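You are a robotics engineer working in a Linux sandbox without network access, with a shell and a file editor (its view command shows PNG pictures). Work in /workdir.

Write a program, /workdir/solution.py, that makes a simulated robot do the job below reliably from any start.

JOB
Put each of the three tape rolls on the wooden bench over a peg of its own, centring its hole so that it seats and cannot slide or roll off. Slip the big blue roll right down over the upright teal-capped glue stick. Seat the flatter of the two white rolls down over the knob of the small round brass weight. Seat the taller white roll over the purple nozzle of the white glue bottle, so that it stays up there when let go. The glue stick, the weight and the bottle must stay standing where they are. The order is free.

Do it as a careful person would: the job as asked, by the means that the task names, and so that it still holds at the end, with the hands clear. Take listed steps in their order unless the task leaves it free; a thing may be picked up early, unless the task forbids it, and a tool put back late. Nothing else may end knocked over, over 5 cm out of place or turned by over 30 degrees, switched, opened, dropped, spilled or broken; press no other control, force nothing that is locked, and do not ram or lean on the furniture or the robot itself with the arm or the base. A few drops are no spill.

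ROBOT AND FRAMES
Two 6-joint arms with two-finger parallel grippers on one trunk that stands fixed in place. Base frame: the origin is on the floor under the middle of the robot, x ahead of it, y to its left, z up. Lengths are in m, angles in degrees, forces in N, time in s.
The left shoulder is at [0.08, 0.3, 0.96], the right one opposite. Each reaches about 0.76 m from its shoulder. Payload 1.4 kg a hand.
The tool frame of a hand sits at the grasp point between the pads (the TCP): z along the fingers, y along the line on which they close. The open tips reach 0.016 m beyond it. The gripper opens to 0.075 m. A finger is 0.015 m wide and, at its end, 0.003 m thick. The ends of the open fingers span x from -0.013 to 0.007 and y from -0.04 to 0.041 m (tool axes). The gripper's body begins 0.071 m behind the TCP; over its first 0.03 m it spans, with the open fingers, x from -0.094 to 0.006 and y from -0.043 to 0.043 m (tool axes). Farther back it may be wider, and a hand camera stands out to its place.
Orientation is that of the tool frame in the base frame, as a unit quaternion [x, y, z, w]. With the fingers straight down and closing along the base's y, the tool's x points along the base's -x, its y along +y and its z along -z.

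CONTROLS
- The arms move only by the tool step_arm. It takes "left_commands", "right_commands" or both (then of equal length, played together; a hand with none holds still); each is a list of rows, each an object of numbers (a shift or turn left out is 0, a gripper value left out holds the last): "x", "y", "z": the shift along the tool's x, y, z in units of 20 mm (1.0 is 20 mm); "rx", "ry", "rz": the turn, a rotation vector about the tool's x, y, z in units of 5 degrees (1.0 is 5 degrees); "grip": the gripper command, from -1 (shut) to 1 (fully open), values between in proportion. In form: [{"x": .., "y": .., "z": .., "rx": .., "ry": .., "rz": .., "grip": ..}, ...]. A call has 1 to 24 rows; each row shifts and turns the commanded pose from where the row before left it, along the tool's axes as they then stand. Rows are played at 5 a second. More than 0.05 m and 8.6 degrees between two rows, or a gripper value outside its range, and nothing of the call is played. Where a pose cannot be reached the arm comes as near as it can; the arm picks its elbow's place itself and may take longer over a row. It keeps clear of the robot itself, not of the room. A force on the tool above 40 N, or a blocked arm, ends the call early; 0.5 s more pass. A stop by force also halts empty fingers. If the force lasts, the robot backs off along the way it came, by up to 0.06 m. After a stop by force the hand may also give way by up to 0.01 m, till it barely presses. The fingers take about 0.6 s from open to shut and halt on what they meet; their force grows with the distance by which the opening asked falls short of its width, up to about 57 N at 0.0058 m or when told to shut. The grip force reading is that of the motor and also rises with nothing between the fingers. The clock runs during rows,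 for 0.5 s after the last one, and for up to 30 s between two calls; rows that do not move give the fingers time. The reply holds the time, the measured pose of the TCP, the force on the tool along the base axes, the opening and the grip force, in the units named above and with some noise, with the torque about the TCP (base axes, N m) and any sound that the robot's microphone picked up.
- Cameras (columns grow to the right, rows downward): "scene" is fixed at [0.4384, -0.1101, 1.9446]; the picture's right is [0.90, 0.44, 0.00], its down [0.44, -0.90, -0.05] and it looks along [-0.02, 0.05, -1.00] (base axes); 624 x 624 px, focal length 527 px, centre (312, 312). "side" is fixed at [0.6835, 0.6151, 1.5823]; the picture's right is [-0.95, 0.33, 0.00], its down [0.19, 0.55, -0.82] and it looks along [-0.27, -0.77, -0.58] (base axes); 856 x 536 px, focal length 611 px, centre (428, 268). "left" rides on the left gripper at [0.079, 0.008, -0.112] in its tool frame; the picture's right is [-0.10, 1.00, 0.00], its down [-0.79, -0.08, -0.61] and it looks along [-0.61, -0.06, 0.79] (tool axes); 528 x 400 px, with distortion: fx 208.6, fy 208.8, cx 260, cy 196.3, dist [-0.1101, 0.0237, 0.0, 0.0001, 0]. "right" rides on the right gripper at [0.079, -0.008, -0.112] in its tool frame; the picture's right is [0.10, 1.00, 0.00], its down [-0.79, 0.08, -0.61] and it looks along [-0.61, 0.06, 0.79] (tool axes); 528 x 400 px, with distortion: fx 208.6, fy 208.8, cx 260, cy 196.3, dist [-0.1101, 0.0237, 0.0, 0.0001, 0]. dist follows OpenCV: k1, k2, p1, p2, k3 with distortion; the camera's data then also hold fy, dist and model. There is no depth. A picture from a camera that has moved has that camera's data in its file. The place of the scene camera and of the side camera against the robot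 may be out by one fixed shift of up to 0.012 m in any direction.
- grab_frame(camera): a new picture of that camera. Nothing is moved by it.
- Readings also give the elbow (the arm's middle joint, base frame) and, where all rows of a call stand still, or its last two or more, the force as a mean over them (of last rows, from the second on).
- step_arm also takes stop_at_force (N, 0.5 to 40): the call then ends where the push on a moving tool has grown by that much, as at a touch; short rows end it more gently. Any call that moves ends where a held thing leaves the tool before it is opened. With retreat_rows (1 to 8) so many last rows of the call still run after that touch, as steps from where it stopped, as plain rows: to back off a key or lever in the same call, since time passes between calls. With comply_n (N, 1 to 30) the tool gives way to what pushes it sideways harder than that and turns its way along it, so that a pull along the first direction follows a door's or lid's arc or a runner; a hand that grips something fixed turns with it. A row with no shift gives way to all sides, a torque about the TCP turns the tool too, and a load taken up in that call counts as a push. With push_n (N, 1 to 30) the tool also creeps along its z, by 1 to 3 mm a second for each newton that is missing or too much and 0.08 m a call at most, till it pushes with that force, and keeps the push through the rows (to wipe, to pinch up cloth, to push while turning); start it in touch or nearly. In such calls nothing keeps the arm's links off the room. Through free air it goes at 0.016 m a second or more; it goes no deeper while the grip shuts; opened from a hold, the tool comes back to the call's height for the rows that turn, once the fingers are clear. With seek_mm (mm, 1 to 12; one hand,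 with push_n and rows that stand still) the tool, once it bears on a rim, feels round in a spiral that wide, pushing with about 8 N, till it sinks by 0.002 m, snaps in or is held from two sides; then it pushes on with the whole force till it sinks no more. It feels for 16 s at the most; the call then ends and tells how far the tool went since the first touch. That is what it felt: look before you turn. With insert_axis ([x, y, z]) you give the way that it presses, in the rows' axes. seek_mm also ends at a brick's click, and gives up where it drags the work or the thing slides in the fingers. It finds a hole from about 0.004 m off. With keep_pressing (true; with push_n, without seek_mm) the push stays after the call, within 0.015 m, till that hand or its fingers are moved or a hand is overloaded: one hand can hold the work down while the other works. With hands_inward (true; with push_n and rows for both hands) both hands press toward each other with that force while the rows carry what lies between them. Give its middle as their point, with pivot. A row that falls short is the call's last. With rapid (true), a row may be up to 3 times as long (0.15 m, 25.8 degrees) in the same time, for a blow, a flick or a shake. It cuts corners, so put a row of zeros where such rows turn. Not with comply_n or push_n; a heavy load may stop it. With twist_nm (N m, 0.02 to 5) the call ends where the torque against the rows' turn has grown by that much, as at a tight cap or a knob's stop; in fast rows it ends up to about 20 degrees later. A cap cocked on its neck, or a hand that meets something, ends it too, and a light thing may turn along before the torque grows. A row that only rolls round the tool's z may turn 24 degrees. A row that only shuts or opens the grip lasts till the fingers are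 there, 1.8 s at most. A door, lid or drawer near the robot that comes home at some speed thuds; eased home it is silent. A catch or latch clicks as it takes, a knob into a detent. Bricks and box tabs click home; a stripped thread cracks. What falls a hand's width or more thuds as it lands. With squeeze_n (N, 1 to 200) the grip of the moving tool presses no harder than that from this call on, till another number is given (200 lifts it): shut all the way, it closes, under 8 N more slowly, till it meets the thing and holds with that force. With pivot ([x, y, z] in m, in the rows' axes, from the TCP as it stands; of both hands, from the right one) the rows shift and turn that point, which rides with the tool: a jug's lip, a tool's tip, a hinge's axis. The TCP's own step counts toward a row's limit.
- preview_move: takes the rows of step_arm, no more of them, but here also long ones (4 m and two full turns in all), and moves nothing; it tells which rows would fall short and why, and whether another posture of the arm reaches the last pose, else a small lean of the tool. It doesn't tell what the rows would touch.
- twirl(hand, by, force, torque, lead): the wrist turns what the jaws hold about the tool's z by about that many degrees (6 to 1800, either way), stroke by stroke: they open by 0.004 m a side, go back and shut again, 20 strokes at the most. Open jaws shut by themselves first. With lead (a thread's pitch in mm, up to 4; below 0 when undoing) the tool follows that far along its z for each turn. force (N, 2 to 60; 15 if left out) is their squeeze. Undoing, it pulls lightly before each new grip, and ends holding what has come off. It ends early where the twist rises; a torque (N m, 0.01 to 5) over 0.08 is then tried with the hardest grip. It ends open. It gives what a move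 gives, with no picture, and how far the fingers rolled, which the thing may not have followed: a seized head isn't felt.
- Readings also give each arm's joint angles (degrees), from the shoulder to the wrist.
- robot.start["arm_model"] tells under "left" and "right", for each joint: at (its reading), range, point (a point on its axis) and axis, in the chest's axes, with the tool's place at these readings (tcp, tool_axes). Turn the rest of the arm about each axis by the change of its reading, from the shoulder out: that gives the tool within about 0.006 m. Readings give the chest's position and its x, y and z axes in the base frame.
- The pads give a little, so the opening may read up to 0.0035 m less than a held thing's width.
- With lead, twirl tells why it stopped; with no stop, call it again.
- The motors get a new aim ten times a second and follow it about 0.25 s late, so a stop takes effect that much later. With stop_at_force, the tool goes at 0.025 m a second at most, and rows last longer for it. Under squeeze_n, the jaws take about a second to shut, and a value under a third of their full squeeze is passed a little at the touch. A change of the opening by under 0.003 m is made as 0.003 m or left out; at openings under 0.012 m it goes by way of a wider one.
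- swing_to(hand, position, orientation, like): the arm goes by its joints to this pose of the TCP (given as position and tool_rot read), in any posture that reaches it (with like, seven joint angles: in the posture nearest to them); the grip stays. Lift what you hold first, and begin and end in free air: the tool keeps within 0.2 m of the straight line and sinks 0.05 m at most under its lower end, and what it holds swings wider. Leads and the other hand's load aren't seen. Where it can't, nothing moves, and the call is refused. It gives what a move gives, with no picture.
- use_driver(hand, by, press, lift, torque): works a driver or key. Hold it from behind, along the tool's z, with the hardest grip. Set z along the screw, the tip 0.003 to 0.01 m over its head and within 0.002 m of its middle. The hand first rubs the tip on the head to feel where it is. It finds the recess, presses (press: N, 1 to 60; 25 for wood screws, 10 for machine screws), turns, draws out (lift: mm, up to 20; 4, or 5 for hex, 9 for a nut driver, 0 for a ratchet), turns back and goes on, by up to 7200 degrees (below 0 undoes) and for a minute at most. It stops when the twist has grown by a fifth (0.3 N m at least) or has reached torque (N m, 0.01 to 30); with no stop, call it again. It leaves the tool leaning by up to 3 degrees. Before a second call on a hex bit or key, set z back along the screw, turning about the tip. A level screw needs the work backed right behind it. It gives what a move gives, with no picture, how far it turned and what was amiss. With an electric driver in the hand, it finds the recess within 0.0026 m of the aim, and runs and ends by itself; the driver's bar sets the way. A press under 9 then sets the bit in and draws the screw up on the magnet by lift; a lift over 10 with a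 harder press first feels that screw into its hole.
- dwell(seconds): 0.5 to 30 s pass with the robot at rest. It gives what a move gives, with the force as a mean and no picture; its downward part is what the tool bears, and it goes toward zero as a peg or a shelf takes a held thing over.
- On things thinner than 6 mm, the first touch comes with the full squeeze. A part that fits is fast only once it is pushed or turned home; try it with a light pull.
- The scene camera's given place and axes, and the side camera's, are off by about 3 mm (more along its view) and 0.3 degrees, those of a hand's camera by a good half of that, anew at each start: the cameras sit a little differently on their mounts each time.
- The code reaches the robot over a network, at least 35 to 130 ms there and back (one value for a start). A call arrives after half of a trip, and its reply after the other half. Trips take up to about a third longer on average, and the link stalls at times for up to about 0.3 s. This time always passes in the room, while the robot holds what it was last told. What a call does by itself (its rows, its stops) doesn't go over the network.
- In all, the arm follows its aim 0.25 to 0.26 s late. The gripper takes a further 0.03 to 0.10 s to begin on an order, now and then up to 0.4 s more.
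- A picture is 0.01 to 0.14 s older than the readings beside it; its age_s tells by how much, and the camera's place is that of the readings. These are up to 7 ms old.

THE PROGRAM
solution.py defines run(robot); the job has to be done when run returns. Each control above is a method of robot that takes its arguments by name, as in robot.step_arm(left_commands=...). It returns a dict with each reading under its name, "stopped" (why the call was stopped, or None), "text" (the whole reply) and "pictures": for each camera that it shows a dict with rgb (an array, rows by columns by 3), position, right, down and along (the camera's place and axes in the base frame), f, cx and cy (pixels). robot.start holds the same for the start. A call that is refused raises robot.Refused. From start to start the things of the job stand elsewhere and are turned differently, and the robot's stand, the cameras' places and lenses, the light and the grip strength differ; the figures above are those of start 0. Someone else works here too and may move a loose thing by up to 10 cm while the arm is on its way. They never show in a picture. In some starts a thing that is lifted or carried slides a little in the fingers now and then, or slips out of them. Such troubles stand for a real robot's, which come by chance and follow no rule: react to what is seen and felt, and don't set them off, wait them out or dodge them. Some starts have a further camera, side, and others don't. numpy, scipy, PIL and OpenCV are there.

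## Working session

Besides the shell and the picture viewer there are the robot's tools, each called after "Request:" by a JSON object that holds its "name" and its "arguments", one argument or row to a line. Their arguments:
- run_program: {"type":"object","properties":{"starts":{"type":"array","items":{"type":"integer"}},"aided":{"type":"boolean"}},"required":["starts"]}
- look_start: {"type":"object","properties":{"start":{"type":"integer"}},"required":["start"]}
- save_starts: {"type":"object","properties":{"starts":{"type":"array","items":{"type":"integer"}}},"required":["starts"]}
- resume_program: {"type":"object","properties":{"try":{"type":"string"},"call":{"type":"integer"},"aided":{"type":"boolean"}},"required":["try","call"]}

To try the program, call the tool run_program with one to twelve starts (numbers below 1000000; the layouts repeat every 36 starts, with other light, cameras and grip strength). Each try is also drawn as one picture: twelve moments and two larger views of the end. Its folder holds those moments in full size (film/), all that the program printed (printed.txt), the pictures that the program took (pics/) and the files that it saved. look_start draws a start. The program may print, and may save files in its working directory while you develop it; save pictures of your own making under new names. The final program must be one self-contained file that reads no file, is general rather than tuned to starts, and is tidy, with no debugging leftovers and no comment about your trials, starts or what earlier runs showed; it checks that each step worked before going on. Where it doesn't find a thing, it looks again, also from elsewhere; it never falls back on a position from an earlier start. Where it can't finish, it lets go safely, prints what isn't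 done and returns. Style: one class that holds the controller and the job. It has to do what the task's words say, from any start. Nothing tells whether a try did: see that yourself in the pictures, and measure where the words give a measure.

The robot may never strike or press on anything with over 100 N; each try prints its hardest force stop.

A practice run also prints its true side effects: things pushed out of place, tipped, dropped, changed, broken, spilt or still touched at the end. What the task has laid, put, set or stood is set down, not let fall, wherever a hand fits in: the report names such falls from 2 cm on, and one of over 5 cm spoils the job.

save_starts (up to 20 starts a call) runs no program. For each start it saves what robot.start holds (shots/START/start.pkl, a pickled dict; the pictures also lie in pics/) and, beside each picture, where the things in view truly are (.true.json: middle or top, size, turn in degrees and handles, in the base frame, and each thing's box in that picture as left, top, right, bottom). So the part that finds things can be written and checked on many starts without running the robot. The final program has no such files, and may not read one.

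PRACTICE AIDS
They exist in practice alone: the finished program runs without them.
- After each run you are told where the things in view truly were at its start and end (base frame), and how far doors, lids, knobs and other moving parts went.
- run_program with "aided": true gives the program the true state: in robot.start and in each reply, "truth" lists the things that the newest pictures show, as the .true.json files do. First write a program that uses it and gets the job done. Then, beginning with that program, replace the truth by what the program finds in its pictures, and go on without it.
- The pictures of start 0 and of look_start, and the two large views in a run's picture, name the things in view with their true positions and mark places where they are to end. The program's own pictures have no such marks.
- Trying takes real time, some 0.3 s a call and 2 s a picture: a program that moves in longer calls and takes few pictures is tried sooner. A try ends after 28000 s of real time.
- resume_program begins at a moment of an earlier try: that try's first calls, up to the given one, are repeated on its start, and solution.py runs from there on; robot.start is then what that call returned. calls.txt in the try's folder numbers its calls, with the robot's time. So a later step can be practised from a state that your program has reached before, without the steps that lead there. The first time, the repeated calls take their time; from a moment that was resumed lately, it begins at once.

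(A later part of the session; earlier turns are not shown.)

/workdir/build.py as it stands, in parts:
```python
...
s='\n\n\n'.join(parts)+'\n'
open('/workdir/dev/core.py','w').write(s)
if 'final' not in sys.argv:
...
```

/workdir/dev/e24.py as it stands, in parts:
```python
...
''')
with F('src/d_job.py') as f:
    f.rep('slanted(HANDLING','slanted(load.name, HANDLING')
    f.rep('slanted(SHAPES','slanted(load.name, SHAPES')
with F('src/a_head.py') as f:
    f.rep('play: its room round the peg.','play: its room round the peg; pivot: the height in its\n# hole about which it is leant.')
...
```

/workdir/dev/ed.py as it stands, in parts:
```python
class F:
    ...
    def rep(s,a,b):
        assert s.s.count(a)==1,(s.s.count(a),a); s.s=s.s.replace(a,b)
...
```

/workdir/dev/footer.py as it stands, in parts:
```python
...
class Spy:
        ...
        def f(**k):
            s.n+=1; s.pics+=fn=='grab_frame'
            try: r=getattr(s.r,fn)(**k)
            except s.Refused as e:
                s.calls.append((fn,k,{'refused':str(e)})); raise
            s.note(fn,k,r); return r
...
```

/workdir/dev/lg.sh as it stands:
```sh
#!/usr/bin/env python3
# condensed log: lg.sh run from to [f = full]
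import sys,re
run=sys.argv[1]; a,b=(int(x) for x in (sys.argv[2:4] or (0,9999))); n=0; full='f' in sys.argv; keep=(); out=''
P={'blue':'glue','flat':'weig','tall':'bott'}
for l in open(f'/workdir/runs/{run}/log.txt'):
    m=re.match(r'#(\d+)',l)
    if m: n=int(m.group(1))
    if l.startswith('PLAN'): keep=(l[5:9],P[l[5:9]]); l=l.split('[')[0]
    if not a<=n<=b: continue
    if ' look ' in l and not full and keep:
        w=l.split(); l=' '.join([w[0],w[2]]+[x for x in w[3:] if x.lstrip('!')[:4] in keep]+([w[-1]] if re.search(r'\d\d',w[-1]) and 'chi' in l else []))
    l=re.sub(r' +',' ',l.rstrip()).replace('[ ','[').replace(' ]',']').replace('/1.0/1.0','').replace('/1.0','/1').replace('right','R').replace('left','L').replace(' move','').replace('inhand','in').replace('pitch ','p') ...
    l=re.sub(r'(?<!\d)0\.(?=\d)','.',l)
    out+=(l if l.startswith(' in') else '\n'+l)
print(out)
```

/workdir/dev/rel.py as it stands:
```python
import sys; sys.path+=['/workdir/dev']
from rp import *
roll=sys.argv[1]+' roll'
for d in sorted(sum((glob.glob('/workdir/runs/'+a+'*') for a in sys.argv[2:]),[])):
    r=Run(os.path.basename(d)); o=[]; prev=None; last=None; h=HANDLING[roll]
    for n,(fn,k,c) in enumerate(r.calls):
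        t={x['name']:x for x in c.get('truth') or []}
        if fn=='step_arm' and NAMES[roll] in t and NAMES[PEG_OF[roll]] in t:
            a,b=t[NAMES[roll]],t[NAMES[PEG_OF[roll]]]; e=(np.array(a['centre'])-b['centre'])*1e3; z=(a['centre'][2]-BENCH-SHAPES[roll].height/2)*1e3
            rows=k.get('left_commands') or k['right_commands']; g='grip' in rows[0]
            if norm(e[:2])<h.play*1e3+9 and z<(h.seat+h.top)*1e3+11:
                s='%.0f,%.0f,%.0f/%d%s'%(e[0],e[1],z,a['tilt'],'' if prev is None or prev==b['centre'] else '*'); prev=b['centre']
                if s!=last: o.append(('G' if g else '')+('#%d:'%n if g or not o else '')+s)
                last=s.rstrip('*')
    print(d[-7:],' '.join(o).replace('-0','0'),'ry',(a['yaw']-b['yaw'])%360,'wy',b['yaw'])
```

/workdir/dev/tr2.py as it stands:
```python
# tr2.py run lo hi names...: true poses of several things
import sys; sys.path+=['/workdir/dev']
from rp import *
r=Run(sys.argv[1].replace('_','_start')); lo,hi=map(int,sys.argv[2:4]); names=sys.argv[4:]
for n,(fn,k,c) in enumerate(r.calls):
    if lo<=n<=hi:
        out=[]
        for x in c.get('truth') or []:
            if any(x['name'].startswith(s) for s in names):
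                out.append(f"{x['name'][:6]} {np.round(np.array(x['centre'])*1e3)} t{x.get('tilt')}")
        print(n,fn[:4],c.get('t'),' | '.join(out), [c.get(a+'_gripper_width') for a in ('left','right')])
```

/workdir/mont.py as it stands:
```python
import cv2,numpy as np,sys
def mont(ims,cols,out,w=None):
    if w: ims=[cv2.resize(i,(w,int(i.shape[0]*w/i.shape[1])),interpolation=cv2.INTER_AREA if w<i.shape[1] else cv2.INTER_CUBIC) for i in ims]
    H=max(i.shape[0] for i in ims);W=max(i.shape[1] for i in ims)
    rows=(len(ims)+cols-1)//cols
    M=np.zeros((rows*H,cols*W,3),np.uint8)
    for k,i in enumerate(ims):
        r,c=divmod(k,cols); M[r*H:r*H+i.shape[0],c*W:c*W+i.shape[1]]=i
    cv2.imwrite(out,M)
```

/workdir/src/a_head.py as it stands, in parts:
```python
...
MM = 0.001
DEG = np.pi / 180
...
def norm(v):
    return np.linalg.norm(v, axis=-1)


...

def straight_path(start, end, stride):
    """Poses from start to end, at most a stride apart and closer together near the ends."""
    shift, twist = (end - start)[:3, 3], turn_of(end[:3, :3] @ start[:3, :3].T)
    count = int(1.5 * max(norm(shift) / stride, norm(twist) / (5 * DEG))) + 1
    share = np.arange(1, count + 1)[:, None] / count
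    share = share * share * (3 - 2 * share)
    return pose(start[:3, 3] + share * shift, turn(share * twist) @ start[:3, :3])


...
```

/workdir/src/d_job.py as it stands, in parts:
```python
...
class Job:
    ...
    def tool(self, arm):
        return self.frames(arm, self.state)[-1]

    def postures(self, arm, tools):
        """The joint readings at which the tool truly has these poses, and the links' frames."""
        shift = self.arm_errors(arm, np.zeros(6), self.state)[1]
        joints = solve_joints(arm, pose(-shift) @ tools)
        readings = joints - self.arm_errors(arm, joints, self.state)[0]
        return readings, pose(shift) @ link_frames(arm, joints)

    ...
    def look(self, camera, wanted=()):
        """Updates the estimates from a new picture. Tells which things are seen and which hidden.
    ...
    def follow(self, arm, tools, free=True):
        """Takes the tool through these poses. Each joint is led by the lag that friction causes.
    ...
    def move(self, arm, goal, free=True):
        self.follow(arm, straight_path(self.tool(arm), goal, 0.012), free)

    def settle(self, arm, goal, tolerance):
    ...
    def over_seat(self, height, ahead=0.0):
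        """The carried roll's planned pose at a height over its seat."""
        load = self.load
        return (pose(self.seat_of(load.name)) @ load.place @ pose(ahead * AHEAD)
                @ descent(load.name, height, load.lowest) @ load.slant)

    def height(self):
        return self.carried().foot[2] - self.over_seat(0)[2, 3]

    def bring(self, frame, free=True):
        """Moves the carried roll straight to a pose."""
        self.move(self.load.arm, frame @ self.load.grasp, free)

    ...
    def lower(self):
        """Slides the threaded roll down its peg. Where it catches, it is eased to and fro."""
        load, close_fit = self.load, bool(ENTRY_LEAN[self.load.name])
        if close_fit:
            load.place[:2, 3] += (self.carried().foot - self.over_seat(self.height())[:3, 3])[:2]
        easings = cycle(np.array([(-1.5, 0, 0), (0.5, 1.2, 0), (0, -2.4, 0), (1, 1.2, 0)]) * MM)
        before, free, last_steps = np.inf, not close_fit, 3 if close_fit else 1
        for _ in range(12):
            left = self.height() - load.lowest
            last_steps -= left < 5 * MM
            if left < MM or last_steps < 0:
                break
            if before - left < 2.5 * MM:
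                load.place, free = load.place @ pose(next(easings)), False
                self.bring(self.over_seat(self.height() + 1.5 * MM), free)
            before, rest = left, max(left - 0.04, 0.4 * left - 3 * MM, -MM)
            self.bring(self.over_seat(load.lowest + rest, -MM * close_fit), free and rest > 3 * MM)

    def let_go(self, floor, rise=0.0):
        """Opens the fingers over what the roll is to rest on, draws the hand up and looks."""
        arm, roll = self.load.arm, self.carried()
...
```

View /workdir/runs/024_start548/film.png

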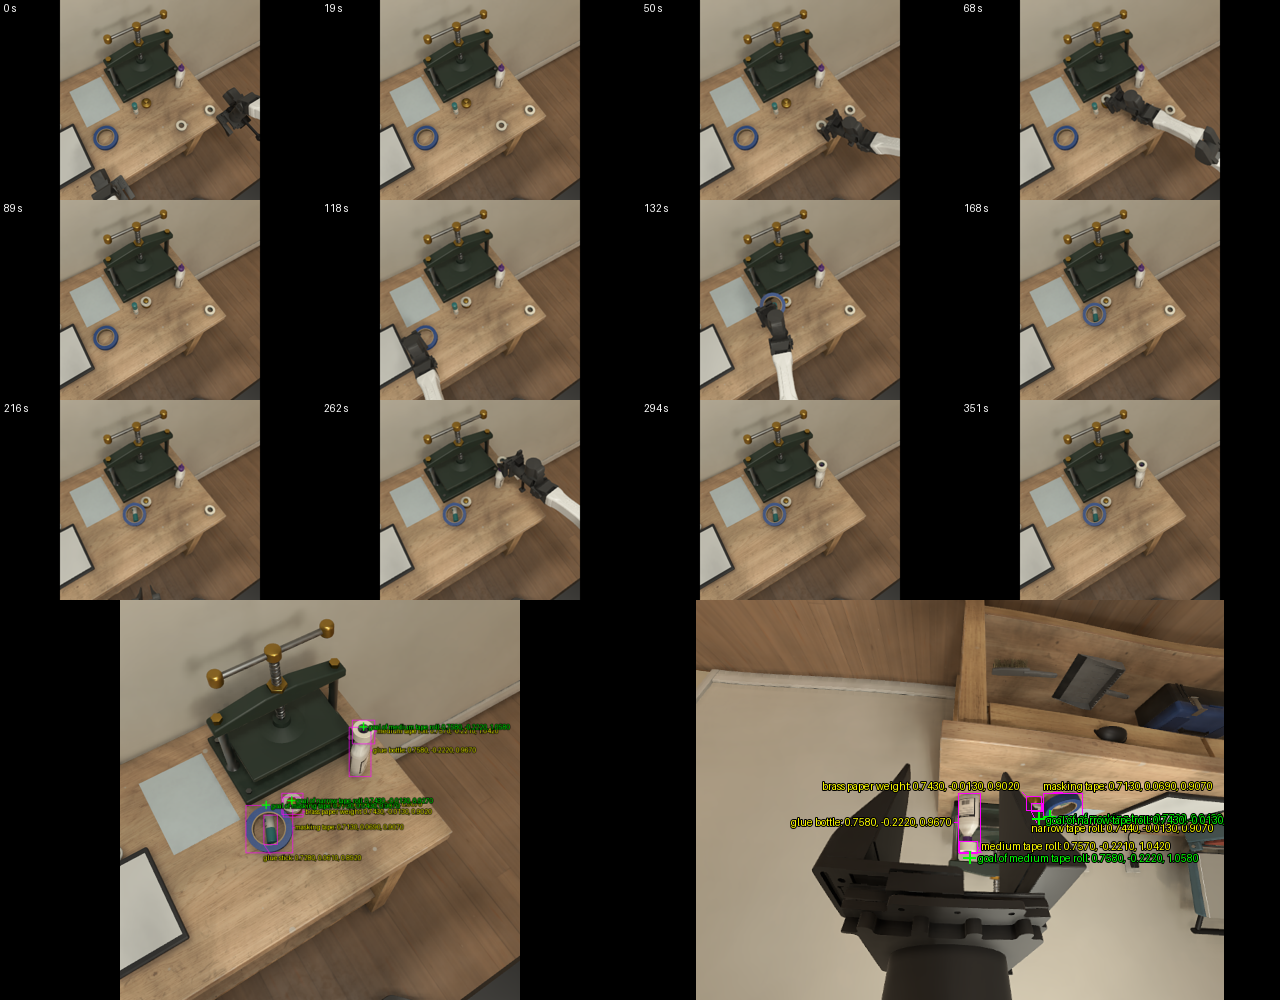

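```bash
cd /workdir && python3 dev/lg.sh 024_start368 54 66; python3 dev/tr2.py 024_368 56 66 mask 'glue s' | grep step; python3 dev/lg.sh 024_start476 72 84; python3 dev/tr2.py 024_476 74 84 mask 'glue s' | grep step; python3 dev/rel.py blue 024
```

```text
#54 L 10 [96.1 5.5 3.7] off [-.9 .3 2.6]
#55 L glue:.92/.9/.6 blue:.94/1/.8 in [14.1 -45.5 12.2] p52.9 s.1 t22.4 rel [-10.1 13.4 135.3] err [10. -4.6 -.1] [7.9 -4. .4]
#56 L 2 [1.9 -.7 -14.2] off [.7 -.5 .3]
#57 L 1 [-.8 .4 -6.7] off [1.1 -.5 .2]
#58 L glue:.88/.9/.8 blue:.97/1/.8 in [14.1 -45.5 12.2] p52.9 s.1 t20.6 rel [-9.2 10.4 115.4] err [10.2 -4.6 .1] [7.8 -4. .4]
#59 L 8 [-.4 1.6 -22.] off [.7 .1 2.1]
#60 L 5 [.3 -0. -38.9] off [.5 -1.1 0.]
#61 L 4 [.2 1.1 -29.3] off [1. .3 .5]
#62 L 2 [-.7 -.3 -12.2] off [2.2 -.5 7.7]
#63 L 2 [-2. .4 -9.8] off [-.9 -.4 -1.2]
#64 grip L {'grip': -.28} .0272
#65 L 8 [0. 0. 60.] off [-.7 .8 .4]
#66 L blue:.93/1/.8 glue:.90/.9/.9 0,1,6,1,11,11
56 step 131.2 maskin [ 713.   66. 1013.] t22 | glue s [729.  54. 928.] t0 [0.0192, 0.0656]
57 step 132.6 maskin [ 713.   65. 1007.] t23 | glue s [729.  54. 928.] t0 [0.0192, 0.0656]
59 step 135.9 maskin [714.  67. 988.] t21 | glue s [729.  54. 928.] t0 [0.0192, 0.0656]
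60 step 138.2 maskin [713.  68. 948.] t15 | glue s [729.  54. 928.] t0 [0.0192, 0.0656]
61 step 140.1 maskin [709.  70. 915.] t11 | glue s [727.  55. 929.] t2 [0.0192, 0.0656]
62 step 141.7 maskin [710.  70. 919.] t11 | glue s [728.  54. 929.] t1 [0.0192, 0.0656]
63 step 143.5 maskin [705.  71. 901.] t9 | glue s [725.  58. 928.] t0 [0.0192, 0.0656]
64 step 144.7 maskin [709.  72. 892.] t0 | glue s [725.  58. 928.] t0 [0.0272, 0.0656]
65 step 147.5 maskin [709.  72. 892.] t0 | glue s [725.  58. 928.] t0 [0.0272, 0.0656]

#72 L 9 [83.1 8.5 10.5] off [-.4 .8 -4.3]
#73 L glue:.80/.9/.7 blue:1.00/1/.9 in [15.5 -45.5 12.5] p54.3 s.1 t22.0 rel [-9.5 11.9 128.3] err [9.4 .1 -.1] [7.6 1.2 .4]
#74 L 1 [.5 .4 -7.3] off [-.3 -.1 1.5]
#75 L 1 [.4 -.3 -8.] off [-.7 .4 .2]
#76 L glue:.89/.9/.8 blue:.99/1/.8 in [16. -44.7 10.6] p53.7 s.5 t20.7 rel [-11.8 13.6 115.2] err [8.4 .8 -.1] [7.6 1.2 .4]
#77 L 8 [3.5 -.4 -21.7] off [-0. 0. -2.1]
#78 L 5 [1.2 .2 -39.6] off [.7 -.7 .1]
#79 L 3 [-.2 .8 -23.1] off [-.4 .7 1.5]
#80 L 2 [.6 -.7 -10.2] off [3.3 -.4 6.]
#81 L 2 [-3. .4 -7.9] off [-.3 .1 -1.5]
#82 grip L {'grip': -.28} .0271
#83 L 8 [0. 0. 60.] off [1.3 1.4 .6]
#84 L blue:.89/1/.5 glue:.85/.9/.9
74 step 154.6 maskin [ 713.   68. 1015.] t21 | glue s [729.  54. 928.] t0 [0.0193, 0.0655]
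75 step 156.0 maskin [ 712.   68. 1007.] t20 | glue s [729.  54. 928.] t0 [0.0193, 0.0655]
77 step 159.2 maskin [715.  67. 983.] t17 | glue s [729.  54. 928.] t0 [0.0191, 0.0655]
78 step 161.4 maskin [714.  67. 942.] t12 | glue s [729.  54. 928.] t0 [0.0191, 0.0655]
79 step 163.2 maskin [710.  69. 921.] t9 | glue s [729.  54. 928.] t0 [0.0191, 0.0655]
80 step 164.8 maskin [713.  67. 923.] t9 | glue s [729.  54. 928.] t0 [0.0191, 0.0655]
81 step 166.3 maskin [713.  67. 927.] t9 | glue s [725.  57. 928.] t0 [0.0191, 0.0655]
82 step 167.3 maskin [710.  66. 892.] t0 | glue s [725.  57. 928.] t0 [0.0271, 0.0655]
83 step 170.1 maskin [710.  66. 892.] t0 | glue s [725.  57. 928.] t0 [0.0271, 0.0655]
tart224 #59:-13,15,96/19 -15,14,53/13 -18,16,26/9 -17,15,28/9 G#63:-15,16,0/0 ry 312.0 wy -180.0
tart368 #59:-15,13,96/21 -16,14,56/15 -18,15,23/11* -18,16,27/11* -20,13,9/9* G#64:-16,14,0/0 ry 310.0 wy -176.0
tart440 #75:-14,11,92/18 -16,11,55/13 -17,12,31/9 -19,14,18/8 G#79:-20,16,0/0 ry 314.0 wy -180.0
tart476 #77:-14,13,91/17 -15,13,50/12 -19,15,29/9 -16,13,31/9 -12,10,35/9* G#82:-15,9,0/0 ry 307.0 wy -178.0
tart512 #86:-13,13,90/18 -15,14,47/12 -15,13,28/9 -17,14,15/8 -16,15,18/8 G#91:-18,11,0/0 ry 33.0 wy -180.0
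tart548 #58:-14,13,95/18 -16,13,57/13 -18,16,23/9* -14,15,42/11* 8,5,31/9* -17,8,19/9* -18,8,20/9 G#65:-15,8,15/15 ry 62.0 wy 68.0
start75 #90:-5,6,92/16 -4,6,55/10 -3,6,22/6 -3,5,10/9 -1,6,9/9 -1,5,10/10 -1,6,10/10 1,7,10/10 0,6,10/10 0,6,9/10 0,6,10/10 -1,6,9/9 -1,6,10/10 -2,6,9/9 -3,5,9/9 -1,5,10/10 -1,5,9/9 0,6,10/10 2,7,10/10 G#111:0,6,0/0 ry 204.0 wy 76.0
start76 #60:-12,0,87/14 -10,1,47/9 -13,0,15/4 -11,-1,5/3 -10,-1,4/3 G#65:-10,-1,0/0 ry 188.0 wy -43.0
start77 #31:-2,8,91/17 -1,6,55/12 -1,7,21/8 -1,7,8/6 1,7,7/6 G#36:1,6,0/0 ry 125.0 wy 71.0
start78 #59:-7,7,87/15 -5,6,46/12 -7,8,19/8 -6,8,8/7 -5,8,7/7 -6,8,8/8 -6,8,7/7 G#66:-7,7,0/0 ry 46.0 wy 3.0
start79 #93:-3,-3,92/15 -3,-3,52/9 -3,-3,21/5 -4,-3,6/3 -2,-4,4/3 G#98:-3,-4,0/0 ry 230.0 wy 61.0
start81 #45:-5,-3,90/17 -5,-5,49/11 -3,-5,20/7 -4,-5,7/5 -4,-3,8/5 G#50:-5,-4,0/0 ry 207.0 wy -100.0
```

```bash
cd /workdir && cat runs/024_start75/printed.txt; python3 dev/lg.sh 024_start75 0 200 | cut -c1-170 | grep -v ' off ' | head -80; cat dev/rp.py
```

```text
calls 145 pics 38 t 274.2 real 357

#1 look scene blue:.88 weig:.26/.9/1 glue:.96/.8/1 bott:.98 flat:.33/.7/1 tall:.29/.7/1 chi 0,0,0,0,0,0
STEP lift
STEP park
STEP lift
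STEP park
#6 look L flat:.94/.9/1 tall:.90/.9/.9 blue:.87/.9/1 bott:1.00/.9/1 glue:.95/.9/1 weig:.85/.8/.8 chi 0,2,1,0,1,1,0,0
#7 look R flat:.86/.9/1 tall:.96/.9/1 blue:.89 !weig:.66/.8/.6 chi 1,1,0,0,1
#8 look scene flat:.85 tall:.98 blue:.87 glue:.98/.8/1 bott:.98 weig:.84/.9/1 chi 0,0,0,0,0,0
STEP park
STEP park
PLAN flat roll R cost 19.0 p51 heading 27 34.7s
STEP pick
#9 grip R {'grip': .8666666666666669} .07
#11 R flat:.88/.9/1 !weig:.89/.0/.2
#13 R flat:.88/.6/1 !weig:.81/.0/.2
#15 R flat:.88/.4/1
#17 grip R {'grip': -1.0} .0509
#19 R flat:.77/.0/.8 in [8.2 -0. 16.2] p50.9 s.0 t4.5 rel [-260.7 20.2 35.4] err [5. -3.1 -1.7] [6.1 -3.2 -0.]
STEP seat
#20 scene weig:.82/.9/1
#23 R flat:.69/.0/.9 in [8.2 -0. 16.2] p50.9 s.0 t13.0 rel [-69.8 -7.8 199.5] err [3.3 -2.7 -.7] [4.3 -2.3 -0.]
#24 scene weig:.81/.9/1
#26 R weig:.82 flat:.95/.0/.9 in [8.2 -0. 16.2] p50.9 s.0 t12.6 rel [-4. -1.7 66.1] err [4. -2.4 -1.1] [4.2 -2.1 .1]
#32 R weig:.86 flat:.84/.0/.9 in [8.2 -0. 16.2] p50.9 s.0 t10.7 rel [-4.9 -3.8 48.2] err [4.2 -2.3 -.9] [4.1 -2.1 .1]
#35 R weig:.87 flat:.86/.0/.8 in [8.2 -0. 16.2] p50.9 s.0 t10.8 rel [-5.3 -3.9 48.8] err [4.2 -2.5 -1.2] [4.5 -2.2 .2]
#39 R weig:.88 flat:.86/.0/.9 in [8.2 -0. 16.2] p50.9 s.0 t10.8 rel [-5.8 -1.9 50.9] err [4. -2.7 -1.1] [4.9 -2.4 .2]
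#62 grip R {'grip': .7600000000000002} .0657
#64 R flat:.80/.8/.8 weig:.94/1/.5
STEP park
#67 scene flat:.86/1/.9 weig:.86/.9/.6
STEP park
STEP park
PLAN blue roll R cost 11.6 p51 heading 39 7.3s
STEP pick
#68 grip R {'grip': .1200000000000001} .0418
#71 R blue:.95/1/.9 glue:.78/1/.4 8,20,1,0
#73 R blue:.96 glue:.87/1/.4
#75 R blue:.97/1/.9 glue:.85/1/.4
#79 grip R {'grip': -1.0} .0193
#81 R glue:.86/.9/.5 blue:.95/1/.8 in [13.9 -44.4 11.] p50.3 s-.1 t3.0 rel [-121.9 114.8 22.7] err [3. -2.7 -0.] [3.3 -2. .2]
STEP seat
#82 scene glue:.96/.8/1
#84 R glue:.88/.9/.8 blue:.93/1/.8 in [13.9 -44.4 11.] p50.3 s-.1 t9.1 rel [-75.8 72.6 115.7] err [2.9 -2.5 -.1] [3.3 -2. .3]
#86 R glue:.93/.7/.6 blue:.80/1/.8 in [11.1 -44.8 11.4] p50.7 s-1.4 t18.4 rel [-2.8 4. 130.7] err [3.1 -2.9 1.4] [3.3 -2. .3]
#89 R glue:.78/.7/.7 blue:.92/1/.8 in [13.5 -45.6 14.7] p46.4 s-.5 t21.8 rel [1.5 5.1 112.4] err [3.4 -1.7 -1.2] [3.3 -2.1 .3]
#111 grip R {'grip': -.28} .0275
#113 R glue:.88/.7/.8 blue:.95/1/.7
STEP park
#117 scene blue:.89 glue:.96/.8/1
STEP park
STEP park
PLAN tall roll R cost 4.9 p39 heading 3 .1s
STEP pick
#118 grip R {'grip': .8666666666666669} .0702
#120 R tall:.97 bott:.96 17,6,2,10,2,2,5,4
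#122 R tall:.97 bott:.89/.9/1
#124 R tall:.95/.8/1 bott:1.00/.9/.5
#126 grip R {'grip': -1.0} .0475
#128 R bott:.99/.9/1 tall:.93/.9/.8 in [8.8 0. 21.3] p38.9 s-.0 t4.6 rel [29.1 -131.8 35.4] err [4.8 -1.5 1.3] [3.6 -1.7 .2]
STEP seat
#129 scene bott:.95
#131 R bott:.93 tall:.84/1/.8 in [8.8 0. 21.3] p38.9 s-.0 t4.9 rel [-9.2 -67.5 193.9] err [4.4 -1.3 .8] [3.5 -1.7 .2]
#133 R bott:.93/.9/1 tall:.86/.8/.8 in [8.8 0. 21.3] p38.9 s-.0 t6.0 rel [-2.2 1.3 197.3] err [3.1 -1.9 -.9] [3.5 -1.7 .2]
#136 R bott:.93/.9/.9 tall:.91/.8/.8 in [8.8 0. 21.3] p38.9 s-.0 t4.4 rel [1. -.4 184.] err [3.5 -1.5 -.1] [3.5 -1.8 .2]
#140 grip R {'grip': .7600000000000002} .0655
#142 R tall:.85 bott:.96/.5/.4
STEP park
#144 scene tall:.91
#145 stall:.92/.8/1 bott:.97/.0/.5
STEP park
STEP park
import sys,os,glob,copy; sys.path+=['/workdir']
from solution import *
import solution as S
from mont import *
class Refused(Exception): pass
class Run:
    def __init__(s,name):
        s.dir='/workdir/runs/'+name; d=pickle.load(open(s.dir+'/calls.pkl','rb')); s.calls,s.moves=d[:2]; s.snaps={x[0]:x[1:] for x in d[2]} if len(d)>2 else {}
        files=[f for f in sorted(glob.glob(s.dir+'/pics/*.png'),key=lambda f:int(os.path.basename(f).split('_')[0])) if not os.path.basename(f).startswith('000')]
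        s.file=dict(zip([i for i,c in enumerate(s.calls) if c[0]=='grab_frame'],files))
        s.Refused=Refused; s.i=0; s.start=s.reply(0)
    def reply(s,i):
        r=copy.deepcopy(s.calls[i][2])
        for c,p in r['pictures'].items(): p['rgb']=cv2.imread(s.file[i] if i else f'{s.dir}/pics/000_{c}.png')[...,::-1]
        return r
    def nxt(s,**k): s.i+=1; return s.reply(s.i)
    step_arm=grab_frame=nxt
    def job(s,n):
        cam,wanted,d=s.snaps[n]; j=Dev.__new__(Dev); j.__dict__.update(copy.deepcopy(d)); s.i=n-1
        j.__dict__.setdefault('unsettled',d.get('released')); j.__dict__.setdefault('handled',set(PEG_OF))
        if j.load and not hasattr(j.load,'pinched'):
            k=n
            while any(m<k for m in s.snaps) and s.snaps[max(m for m in s.snaps if m<k)][2]['load']: k=max(m for m in s.snaps if m<k)
            g=s.snaps[k][2]['load'].grasp.copy(); j.load.pinched=transform(g,PAD[None])[0]
        j.robot=Spy(s); j.robot.n=n-1; j.chi=[]
        for c in s.calls[:n+1]:
            for x in c[2].get('truth') or []: j.robot.truth[x['name']]=x
        return j,cam,wanted
    def look(s,n):
        j,cam,w=s.job(n); LOG.clear(); j.seen=j.look(cam,w).seen; Dev.snaps.clear(); return j
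def draw(j,zoom=1,box=None,dots=True):
    v=j.view; im=v.rgb[...,::-1]
    x0,y0,w,h=box or (0,0,im.shape[1],im.shape[0])
    im=cv2.resize(cv2.copyMakeBorder(im,200,200,200,200,0)[y0+200:y0+h+200,x0+200:x0+w+200],None,fx=zoom,fy=zoom,interpolation=cv2.INTER_CUBIC)
    if dots:
      for t in j.things()+([j.carried()] if j.load else []):
        P,N,_=visible_outline(v,t,[o for o in j.screens(t.name) if o.name!=t.name])
        for p in project(v,P)[::1 if zoom>2 else 2]: cv2.circle(im,tuple(np.int32(((p+.5-[x0,y0])*zoom-.5)*16)),16 if zoom>2 else 8,(0,255,0) if t.name in j.seen else (0,0,255),-1,cv2.LINE_AA,4)
    cv2.putText(im,str(j.robot.n),(4,16),0,.5,(255,0,255),1)
    return im
if __name__=='__main__':
    r=Run(sys.argv[1]); mode=sys.argv[2]; ims=[]
    for n in map(int,sys.argv[3:]):
        j=r.look(n)
        if 'v' in mode: print('\n'.join(LOG))
        ims.append(draw(j,4,(190,100,130,130) if j.view.camera=='right' else (200,100,130,130),'n' not in mode) if 'z' in mode else draw(j,dots='n' not in mode))
    mont(ims,min(3,len(ims)),'/workdir/v/a.png',520 if len(ims)>2 else None)
```

```bash
cd /workdir && cp -r src src_v5 && cat > /tmp/e.py <<'E'
import sys; sys.path.append('/workdir/dev')
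from ed import *
with F('src/a_head.py') as f:
    f.rep('''def straight_path(start, end, stride):''','''def straight_path(start, end, stride, fewest=0):''')
    f.rep('''    count = int(1.5 * max(norm(shift) / stride, norm(twist) / (5 * DEG))) + 1''',
          '''    count = int(max(1.5 * norm(shift) / stride, 0.3 * norm(twist) / DEG, fewest)) + 1''')
with F('src/d_job.py') as f:
    f.rep('''        self.follow(arm, straight_path(self.tool(arm), goal, 0.012), free)
''','''        """Goes straight to a pose, more slowly where the joints have far to turn for it."""
        swing = np.abs(self.postures(arm, goal)[0] - self.hands[arm].joints)[:4].max()
        self.follow(arm, straight_path(self.tool(arm), goal, 0.012, swing / (1.2 * DEG)), free)
''')
    f.rep('''        before, free, last_steps = np.inf, not close_fit, 3 if close_fit else 1
        for _ in range(12):
            left = self.height() - load.lowest
            last_steps -= left < 5 * MM
            if left < MM or last_steps < 0:
                break
''','''        near, last_steps = (5 * MM, 3) if close_fit else (11 * MM, 1)
        before, free = np.inf, not close_fit
        for _ in range(12):
            left = self.height() - load.lowest
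            if left < MM or not last_steps:
                break
            last_steps -= left < near
''')
    f.rep('''            self.bring(self.over_seat(load.lowest + rest, -MM * close_fit), free and rest > 3 * MM)
''','''            self.bring(self.over_seat(load.lowest + rest, -MM * close_fit), free and rest > 3 * MM)
            if left > 0.035:
                self.look(load.arm)
''')
E
python3 /tmp/e.py && python3 build.py && cat build.py
```

```text
import sys
parts=[open('/workdir/src/'+n).read().strip('\n') for n in ('a_head.py','b_vision.py','c_arm.py','d_job.py')]
s='\n\n\n'.join(parts)+'\n'
open('/workdir/dev/core.py','w').write(s)
if 'final' not in sys.argv:
    s+='\n\n'+open('/workdir/dev/footer.py').read()
    for a in sys.argv[1:]: s+='\n\n'+open('/workdir/dev/'+a).read()
open('/workdir/solution.py','w').write(s)
```

Request:
{"name": "run_program", "arguments": {
  "starts": [548,368,476,224,584,620,656,692,75,82,83,84],
  "aided": true
}}

```text
start 548: the program ran to its end; ended at 223 s after 105 calls; force stops 0; side effects: none; picture: runs/025_start548/film.png
truly, at the start (base frame, m): masking tape middle [0.686, 0.238, 0.892], turned 136.0 degrees; glue stick middle [0.729, 0.054, 0.928], turned -180.0 degrees; narrow tape roll middle [0.552, -0.097, 0.886], turned -107.0 degrees; brass paper weight middle [0.743, -0.013, 0.902], turned 108.0 degrees; medium tape roll middle [0.542, -0.259, 0.892], turned 36.0 degrees; glue bottle middle [0.758, -0.222, 0.967], turned 125.0 degrees; light pad middle [0.71, 0.51, 0.888], turned -90.0 degrees; right press bench drawer middle [0.708, 0.133, 0.741], slid to 0.0 (shut 0.0, open 0.385); light pad key middle [0.62, 0.662, 0.897], slid to -0.0 (shut 0.0, open 0.002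)
truly, at the end (base frame, m): masking tape middle [0.706, 0.067, 0.892], turned 131.0 degrees; glue stick middle [0.717, 0.062, 0.928], turned -175.0 degrees; narrow tape roll middle [0.744, -0.013, 0.907], turned -106.0 degrees; brass paper weight middle [0.743, -0.013, 0.902], turned 108.0 degrees; medium tape roll middle [0.759, -0.221, 1.042], turned 58.0 degrees; glue bottle middle [0.758, -0.222, 0.967], turned 125.0 degrees
truly, parts that move: right press bench drawer slides from 0 (shut) to 385 (open) mm: 0 at the start, 0 to 0 on the way, 0 at the end; light pad key slides from 0 (shut) to 2 (open) mm: -0 at the start, -0 to -0 on the way, -0 at the end; screw press platen slides from 0 (shut) to 60 (open) mm: 0 at the start, 0 to 0 on the way, 0 at the end; screw press bar turns from 0 (shut) to 200 (open) degrees: 0 at the start, 0 to 0 on the way, 0 at the end
calls 105 pics 36 t 223.1 real 319

start 368: the program ran to its end; ended at 381 s after 189 calls; force stops 0; side effects: glue stick tipped; glue stick was pushed out of place; picture: runs/025_start368/film.png
truly, at the start (base frame, m): masking tape middle [0.686, 0.238, 0.892], turned 136.0 degrees; glue stick middle [0.729, 0.054, 0.928], turned -180.0 degrees; narrow tape roll middle [0.552, -0.097, 0.886], turned -107.0 degrees; brass paper weight middle [0.743, -0.013, 0.902], turned 108.0 degrees; medium tape roll middle [0.542, -0.259, 0.892], turned 36.0 degrees; glue bottle middle [0.758, -0.222, 0.967], turned 125.0 degrees; light pad middle [0.71, 0.51, 0.888], turned -90.0 degrees; right press bench drawer middle [0.708, 0.133, 0.741], slid to 0.0 (shut 0.0, open 0.385); light pad key middle [0.62, 0.662, 0.897], slid to -0.0 (shut 0.0, open 0.002)
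truly, at the end (base frame, m): masking tape middle [0.705, 0.073, 0.907], turned 138.0 degrees; glue stick middle [0.756, 0.087, 0.892], turned 63.0 degrees; narrow tape roll middle [0.744, -0.013, 0.907], turned -106.0 degrees; brass paper weight middle [0.743, -0.013, 0.902], turned 108.0 degrees; medium tape roll middle [0.758, -0.221, 1.042], turned 58.0 degrees; glue bottle middle [0.758, -0.222, 0.967], turned 124.0 degrees
truly, parts that move: right press bench drawer slides from 0 (shut) to 385 (open) mm: 0 at the start, 0 to 0 on the way, 0 at the end; light pad key slides from 0 (shut) to 2 (open) mm: -0 at the start, -0 to -0 on the way, -0 at the end; screw press platen slides from 0 (shut) to 60 (open) mm: 0 at the start, 0 to 0 on the way, 0 at the end; screw press bar turns from 0 (shut) to 200 (open) degrees: 0 at the start, 0 to 0 on the way, 0 at the end
Not done: the blue roll is not on the glue stick.
calls 189 pics 73 t 380.5 real 483

start 476: the program ran to its end; ended at 223 s after 107 calls; force stops 0; side effects: none; picture: runs/025_start476/film.png
truly, at the start (base frame, m): masking tape middle [0.686, 0.238, 0.892], turned 136.0 degrees; glue stick middle [0.729, 0.054, 0.928], turned -180.0 degrees; narrow tape roll middle [0.552, -0.097, 0.886], turned -107.0 degrees; brass paper weight middle [0.743, -0.013, 0.902], turned 108.0 degrees; medium tape roll middle [0.542, -0.259, 0.892], turned 36.0 degrees; glue bottle middle [0.758, -0.222, 0.967], turned 125.0 degrees; light pad middle [0.71, 0.51, 0.888], turned -90.0 degrees; right press bench drawer middle [0.708, 0.133, 0.741], slid to 0.0 (shut 0.0, open 0.385); light pad key middle [0.62, 0.662, 0.897], slid to -0.0 (shut 0.0, open 0.002)
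truly, at the end (base frame, m): masking tape middle [0.711, 0.07, 0.892], turned 129.0 degrees; glue stick middle [0.728, 0.055, 0.928], turned -179.0 degrees; narrow tape roll middle [0.742, -0.013, 0.907], turned -106.0 degrees; brass paper weight middle [0.742, -0.013, 0.902], turned 108.0 degrees; medium tape roll middle [0.759, -0.221, 1.042], turned 58.0 degrees; glue bottle middle [0.758, -0.222, 0.967], turned 124.0 degrees
truly, parts that move: right press bench drawer slides from 0 (shut) to 385 (open) mm: 0 at the start, 0 to 0 on the way, 0 at the end; light pad key slides from 0 (shut) to 2 (open) mm: -0 at the start, -0 to -0 on the way, -0 at the end; screw press platen slides from 0 (shut) to 60 (open) mm: 0 at the start, 0 to 0 on the way, 0 at the end; screw press bar turns from 0 (shut) to 200 (open) degrees: 0 at the start, 0 to 0 on the way, 0 at the end
calls 107 pics 37 t 222.8 real 343

start 224: the program ran to its end; ended at 297 s after 157 calls; force stops 0; side effects: none; picture: runs/025_start224/film.png
truly, at the start (base frame, m): masking tape middle [0.686, 0.238, 0.892], turned 136.0 degrees; glue stick middle [0.729, 0.054, 0.928], turned -180.0 degrees; narrow tape roll middle [0.552, -0.097, 0.886], turned -107.0 degrees; brass paper weight middle [0.743, -0.013, 0.902], turned 108.0 degrees; medium tape roll middle [0.542, -0.259, 0.892], turned 36.0 degrees; glue bottle middle [0.758, -0.222, 0.967], turned 125.0 degrees; light pad middle [0.71, 0.51, 0.888], turned -90.0 degrees; right press bench drawer middle [0.708, 0.133, 0.741], slid to 0.0 (shut 0.0, open 0.385); light pad key middle [0.62, 0.662, 0.897], slid to -0.0 (shut 0.0, open 0.002)
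truly, at the end (base frame, m): masking tape middle [0.703, 0.069, 0.892], turned 132.0 degrees; glue stick middle [0.725, 0.056, 0.928], turned -179.0 degrees; narrow tape roll middle [0.746, -0.012, 0.907], turned -106.0 degrees; brass paper weight middle [0.745, -0.012, 0.902], turned 105.0 degrees; medium tape roll middle [0.758, -0.223, 1.042], turned 57.0 degrees; glue bottle middle [0.758, -0.222, 0.967], turned 124.0 degrees
truly, parts that move: right press bench drawer slides from 0 (shut) to 385 (open) mm: 0 at the start, 0 to 0 on the way, 0 at the end; light pad key slides from 0 (shut) to 2 (open) mm: -0 at the start, -0 to -0 on the way, -0 at the end; screw press platen slides from 0 (shut) to 60 (open) mm: 0 at the start, 0 to 0 on the way, 0 at the end; screw press bar turns from 0 (shut) to 200 (open) degrees: 0 at the start, 0 to 0 on the way, 0 at the end
calls 157 pics 50 t 296.4 real 407

start 584: the program ran to its end; ended at 248 s after 119 calls; force stops 0; side effects: none; picture: runs/025_start584/film.png
truly, at the start (base frame, m): masking tape middle [0.686, 0.238, 0.892], turned 136.0 degrees; glue stick middle [0.729, 0.054, 0.928], turned -180.0 degrees; narrow tape roll middle [0.552, -0.097, 0.886], turned -107.0 degrees; brass paper weight middle [0.743, -0.013, 0.902], turned 108.0 degrees; medium tape roll middle [0.542, -0.259, 0.892], turned 36.0 degrees; glue bottle middle [0.758, -0.222, 0.967], turned 125.0 degrees; light pad middle [0.71, 0.51, 0.888], turned -90.0 degrees; right press bench drawer middle [0.708, 0.133, 0.741], slid to 0.0 (shut 0.0, open 0.385); light pad key middle [0.62, 0.662, 0.897], slid to -0.0 (shut 0.0, open 0.002)
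truly, at the end (base frame, m): masking tape middle [0.713, 0.069, 0.892], turned 133.0 degrees; glue stick middle [0.729, 0.054, 0.928], turned -180.0 degrees; narrow tape roll middle [0.744, -0.009, 0.926], turned -110.0 degrees; brass paper weight middle [0.744, -0.012, 0.902], turned 108.0 degrees; medium tape roll middle [0.759, -0.222, 1.042], turned 17.0 degrees; glue bottle middle [0.758, -0.222, 0.967], turned 125.0 degrees
truly, parts that move: right press bench drawer slides from 0 (shut) to 385 (open) mm: 0 at the start, 0 to 0 on the way, 0 at the end; light pad key slides from 0 (shut) to 2 (open) mm: -0 at the start, -0 to -0 on the way, -0 at the end; screw press platen slides from 0 (shut) to 60 (open) mm: 0 at the start, 0 to 0 on the way, 0 at the end; screw press bar turns from 0 (shut) to 200 (open) degrees: 0 at the start, 0 to 0 on the way, 0 at the end
Not done: the flat roll is not on the weight.
calls 119 pics 43 t 247.9 real 388

start 620: the program ran to its end; ended at 217 s after 102 calls; force stops 0; side effects: none; picture: runs/025_start620/film.png
truly, at the start (base frame, m): masking tape middle [0.686, 0.238, 0.892], turned 136.0 degrees; glue stick middle [0.729, 0.054, 0.928], turned -180.0 degrees; narrow tape roll middle [0.552, -0.097, 0.886], turned -107.0 degrees; brass paper weight middle [0.743, -0.013, 0.902], turned 108.0 degrees; medium tape roll middle [0.542, -0.259, 0.892], turned 36.0 degrees; glue bottle middle [0.758, -0.222, 0.967], turned 125.0 degrees; light pad middle [0.71, 0.51, 0.888], turned -90.0 degrees; right press bench drawer middle [0.708, 0.133, 0.741], slid to 0.0 (shut 0.0, open 0.385); light pad key middle [0.62, 0.662, 0.897], slid to -0.0 (shut 0.0, open 0.002)
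truly, at the end (base frame, m): masking tape middle [0.703, 0.073, 0.892], turned 133.0 degrees; glue stick middle [0.724, 0.057, 0.928], turned -178.0 degrees; narrow tape roll middle [0.744, -0.013, 0.907], turned -107.0 degrees; brass paper weight middle [0.743, -0.013, 0.902], turned 108.0 degrees; medium tape roll middle [0.759, -0.222, 1.042], turned 58.0 degrees; glue bottle middle [0.758, -0.222, 0.967], turned 125.0 degrees
truly, parts that move: right press bench drawer slides from 0 (shut) to 385 (open) mm: 0 at the start, 0 to 0 on the way, 0 at the end; light pad key slides from 0 (shut) to 2 (open) mm: -0 at the start, -0 to -0 on the way, -0 at the end; screw press platen slides from 0 (shut) to 60 (open) mm: 0 at the start, 0 to 0 on the way, 0 at the end; screw press bar turns from 0 (shut) to 200 (open) degrees: 0 at the start, 0 to 0 on the way, 0 at the end
calls 102 pics 38 t 216.5 real 326

start 656: the program ran to its end; ended at 222 s after 103 calls; force stops 0; side effects: none; picture: runs/025_start656/film.png
truly, at the start (base frame, m): masking tape middle [0.686, 0.238, 0.892], turned 136.0 degrees; glue stick middle [0.729, 0.054, 0.928], turned -180.0 degrees; narrow tape roll middle [0.552, -0.097, 0.886], turned -107.0 degrees; brass paper weight middle [0.743, -0.013, 0.902], turned 108.0 degrees; medium tape roll middle [0.542, -0.259, 0.892], turned 36.0 degrees; glue bottle middle [0.758, -0.222, 0.967], turned 125.0 degrees; light pad middle [0.71, 0.51, 0.888], turned -90.0 degrees; right press bench drawer middle [0.708, 0.133, 0.741], slid to 0.0 (shut 0.0, open 0.385); light pad key middle [0.62, 0.662, 0.897], slid to -0.0 (shut 0.0, open 0.002)
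truly, at the end (base frame, m): masking tape middle [0.717, 0.065, 0.892], turned 132.0 degrees; glue stick middle [0.729, 0.054, 0.928], turned -180.0 degrees; narrow tape roll middle [0.744, -0.013, 0.907], turned -107.0 degrees; brass paper weight middle [0.743, -0.013, 0.902], turned 108.0 degrees; medium tape roll middle [0.758, -0.221, 1.042], turned 58.0 degrees; glue bottle middle [0.758, -0.222, 0.967], turned 125.0 degrees
truly, parts that move: right press bench drawer slides from 0 (shut) to 385 (open) mm: 0 at the start, 0 to 0 on the way, 0 at the end; light pad key slides from 0 (shut) to 2 (open) mm: -0 at the start, -0 to -0 on the way, -0 at the end; screw press platen slides from 0 (shut) to 60 (open) mm: 0 at the start, 0 to 0 on the way, 0 at the end; screw press bar turns from 0 (shut) to 200 (open) degrees: 0 at the start, 0 to 0 on the way, 0 at the end
calls 103 pics 36 t 221.5 real 335

start 692: the program ran to its end; ended at 231 s after 115 calls; force stops 0; side effects: none; picture: runs/025_start692/film.png
truly, at the start (base frame, m): masking tape middle [0.686, 0.238, 0.892], turned 136.0 degrees; glue stick middle [0.729, 0.054, 0.928], turned -180.0 degrees; narrow tape roll middle [0.552, -0.097, 0.886], turned -107.0 degrees; brass paper weight middle [0.743, -0.013, 0.902], turned 108.0 degrees; medium tape roll middle [0.542, -0.259, 0.892], turned 36.0 degrees; glue bottle middle [0.758, -0.222, 0.967], turned 125.0 degrees; light pad middle [0.71, 0.51, 0.888], turned -90.0 degrees; right press bench drawer middle [0.708, 0.133, 0.741], slid to 0.0 (shut 0.0, open 0.385); light pad key middle [0.62, 0.662, 0.897], slid to -0.0 (shut 0.0, open 0.002)
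truly, at the end (base frame, m): masking tape middle [0.707, 0.071, 0.892], turned 133.0 degrees; glue stick middle [0.726, 0.056, 0.928], turned -179.0 degrees; narrow tape roll middle [0.744, -0.013, 0.907], turned -106.0 degrees; brass paper weight middle [0.743, -0.013, 0.902], turned 108.0 degrees; medium tape roll middle [0.757, -0.221, 1.042], turned 58.0 degrees; glue bottle middle [0.758, -0.222, 0.967], turned 124.0 degrees
truly, parts that move: right press bench drawer slides from 0 (shut) to 385 (open) mm: 0 at the start, 0 to 0 on the way, 0 at the end; light pad key slides from 0 (shut) to 2 (open) mm: -0 at the start, -0 to -0 on the way, -0 at the end; screw press platen slides from 0 (shut) to 60 (open) mm: 0 at the start, 0 to 0 on the way, 0 at the end; screw press bar turns from 0 (shut) to 200 (open) degrees: 0 at the start, 0 to 0 on the way, 0 at the end
calls 115 pics 42 t 230.9 real 352

start 75: the program ran to its end; ended at 213 s after 105 calls; force stops 0; side effects: none; picture: runs/025_start75/film.png
truly, at the start (base frame, m): masking tape middle [0.507, 0.066, 0.892], turned -65.0 degrees; glue stick middle [0.623, -0.053, 0.928], turned 76.0 degrees; narrow tape roll middle [0.417, -0.116, 0.886], turned -8.0 degrees; brass paper weight middle [0.678, -0.137, 0.902], turned 133.0 degrees; medium tape roll middle [0.529, -0.27, 0.892], turned -42.0 degrees; glue bottle middle [0.503, -0.138, 0.967], turned -113.0 degrees; light pad middle [0.61, 0.46, 0.888], turned -90.0 degrees; light pad key middle [0.52, 0.612, 0.897], slid to -0.0 (shut 0.0, open 0.002); right press bench drawer middle [0.608, 0.083, 0.741], slid to 0.0 (shut 0.0, open 0.385)
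truly, at the end (base frame, m): masking tape middle [0.62, -0.048, 0.892], turned -81.0 degrees; glue stick middle [0.623, -0.053, 0.928], turned 76.0 degrees; narrow tape roll middle [0.678, -0.137, 0.907], turned -14.0 degrees; brass paper weight middle [0.678, -0.137, 0.902], turned 133.0 degrees; medium tape roll middle [0.502, -0.139, 1.042], turned -26.0 degrees; glue bottle middle [0.503, -0.138, 0.967], turned -113.0 degrees; light pad middle [0.61, 0.46, 0.888], turned -90.0 degrees; light pad key middle [0.52, 0.612, 0.897], slid to -0.0 (shut 0.0, open 0.002)
truly, parts that move: light pad key slides from 0 (shut) to 2 (open) mm: -0 at the start, -0 to -0 on the way, -0 at the end; right press bench drawer slides from 0 (shut) to 385 (open) mm: 0 at the start, 0 to 0 on the way, 0 at the end; screw press platen slides from 0 (shut) to 60 (open) mm: 0 at the start, 0 to 0 on the way, 0 at the end; screw press bar turns from 0 (shut) to 200 (open) degrees: 0 at the start, 0 to 0 on the way, 0 at the end
calls 105 pics 40 t 212.3 real 318

start 82: the program ran to its end; ended at 215 s after 106 calls; force stops 0; side effects: none; picture: runs/025_start82/film.png
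truly, at the start (base frame, m): masking tape middle [0.4, 0.175, 0.892], turned 5.0 degrees; glue stick middle [0.612, 0.131, 0.928], turned -40.0 degrees; narrow tape roll middle [0.469, 0.036, 0.886], turned -147.0 degrees; brass paper weight middle [0.553, 0.008, 0.902], turned 107.0 degrees; medium tape roll middle [0.503, -0.142, 0.892], turned 109.0 degrees; glue bottle middle [0.599, -0.075, 0.967], turned 20.0 degrees; right press bench drawer middle [0.558, 0.183, 0.741], slid to 0.0 (shut 0.0, open 0.385); light pad middle [0.56, 0.56, 0.888], turned -90.0 degrees; light pad key middle [0.47, 0.712, 0.897], slid to -0.0 (shut 0.0, open 0.002); silicone release board middle [0.75, 0.255, 0.88], turned 0.0 degrees
truly, at the end (base frame, m): masking tape middle [0.597, 0.134, 0.893], turned -12.0 degrees; glue stick middle [0.612, 0.131, 0.928], turned -40.0 degrees; narrow tape roll middle [0.553, 0.01, 0.907], turned -145.0 degrees; brass paper weight middle [0.553, 0.008, 0.902], turned 107.0 degrees; medium tape roll middle [0.599, -0.076, 1.042], turned 112.0 degrees; glue bottle middle [0.599, -0.075, 0.967], turned 20.0 degrees; light pad middle [0.56, 0.56, 0.888], turned -90.0 degrees
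truly, parts that move: right press bench drawer slides from 0 (shut) to 385 (open) mm: 0 at the start, 0 to 0 on the way, 0 at the end; light pad key slides from 0 (shut) to 2 (open) mm: -0 at the start, -0 to -0 on the way, -0 at the end; screw press platen slides from 0 (shut) to 60 (open) mm: 0 at the start, 0 to 0 on the way, 0 at the end; screw press bar turns from 0 (shut) to 200 (open) degrees: 0 at the start, 0 to 0 on the way, 0 at the end
calls 106 pics 37 t 215.2 real 311

start 83: the program ran to its end; ended at 205 s after 105 calls; force stops 0; side effects: none; picture: runs/025_start83/film.png
truly, at the start (base frame, m): masking tape middle [0.517, 0.227, 0.892], turned 68.0 degrees; glue stick middle [0.651, 0.095, 0.928], turned -76.0 degrees; narrow tape roll middle [0.477, 0.038, 0.886], turned -87.0 degrees; brass paper weight middle [0.61, -0.017, 0.902], turned -173.0 degrees; medium tape roll middle [0.445, -0.104, 0.892], turned 119.0 degrees; glue bottle middle [0.626, -0.177, 0.967], turned 117.0 degrees; light pad middle [0.61, 0.51, 0.888], turned -90.0 degrees; right press bench drawer middle [0.608, 0.133, 0.741], slid to 0.0 (shut 0.0, open 0.385); light pad key middle [0.52, 0.662, 0.897], slid to -0.0 (shut 0.0, open 0.002)
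truly, at the end (base frame, m): masking tape middle [0.645, 0.103, 0.893], turned 80.0 degrees; glue stick middle [0.651, 0.095, 0.928], turned -76.0 degrees; narrow tape roll middle [0.61, -0.017, 0.907], turned -99.0 degrees; brass paper weight middle [0.61, -0.017, 0.902], turned -173.0 degrees; medium tape roll middle [0.626, -0.177, 1.042], turned 105.0 degrees; glue bottle middle [0.626, -0.177, 0.967], turned 117.0 degrees; light pad middle [0.61, 0.51, 0.888], turned -90.0 degrees
truly, parts that move: right press bench drawer slides from 0 (shut) to 385 (open) mm: 0 at the start, 0 to 0 on the way, 0 at the end; light pad key slides from 0 (shut) to 2 (open) mm: -0 at the start, -0 to -0 on the way, -0 at the end; screw press platen slides from 0 (shut) to 60 (open) mm: 0 at the start, 0 to 0 on the way, 0 at the end; screw press bar turns from 0 (shut) to 200 (open) degrees: 0 at the start, 0 to 0 on the way, 0 at the end
calls 105 pics 36 t 205.3 real 288

start 84: the program ran to its end; ended at 206 s after 103 calls; force stops 0; side effects: none; picture: runs/025_start84/film.png
truly, at the start (base frame, m): masking tape middle [0.528, 0.142, 0.892], turned 161.0 degrees; glue stick middle [0.55, 0.031, 0.928], turned 33.0 degrees; narrow tape roll middle [0.489, -0.051, 0.886], turned -115.0 degrees; brass paper weight middle [0.661, -0.242, 0.902], turned -23.0 degrees; medium tape roll middle [0.479, -0.204, 0.892], turned -165.0 degrees; glue bottle middle [0.668, -0.155, 0.967], turned 149.0 degrees; light pad middle [0.61, 0.41, 0.888], turned -90.0 degrees; light pad key middle [0.52, 0.562, 0.897], slid to -0.0 (shut 0.0, open 0.002); right press bench drawer middle [0.608, 0.033, 0.741], slid to 0.0 (shut 0.0, open 0.385)
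truly, at the end (base frame, m): masking tape middle [0.545, 0.027, 0.892], turned 150.0 degrees; glue stick middle [0.55, 0.031, 0.928], turned 33.0 degrees; narrow tape roll middle [0.661, -0.243, 0.907], turned -120.0 degrees; brass paper weight middle [0.661, -0.242, 0.902], turned -23.0 degrees; medium tape roll middle [0.667, -0.156, 1.042], turned -155.0 degrees; glue bottle middle [0.668, -0.155, 0.967], turned 149.0 degrees; light pad middle [0.61, 0.41, 0.888], turned -90.0 degrees
truly, parts that move: light pad key slides from 0 (shut) to 2 (open) mm: -0 at the start, -0 to -0 on the way, -0 at the end; right press bench drawer slides from 0 (shut) to 385 (open) mm: 0 at the start, 0 to 0 on the way, 0 at the end; screw press platen slides from 0 (shut) to 60 (open) mm: 0 at the start, 0 to 0 on the way, 0 at the end; screw press bar turns from 0 (shut) to 200 (open) degrees: 0 at the start, 0 to 0 on the way, 0 at the end
calls 103 pics 36 t 205.6 real 295
```

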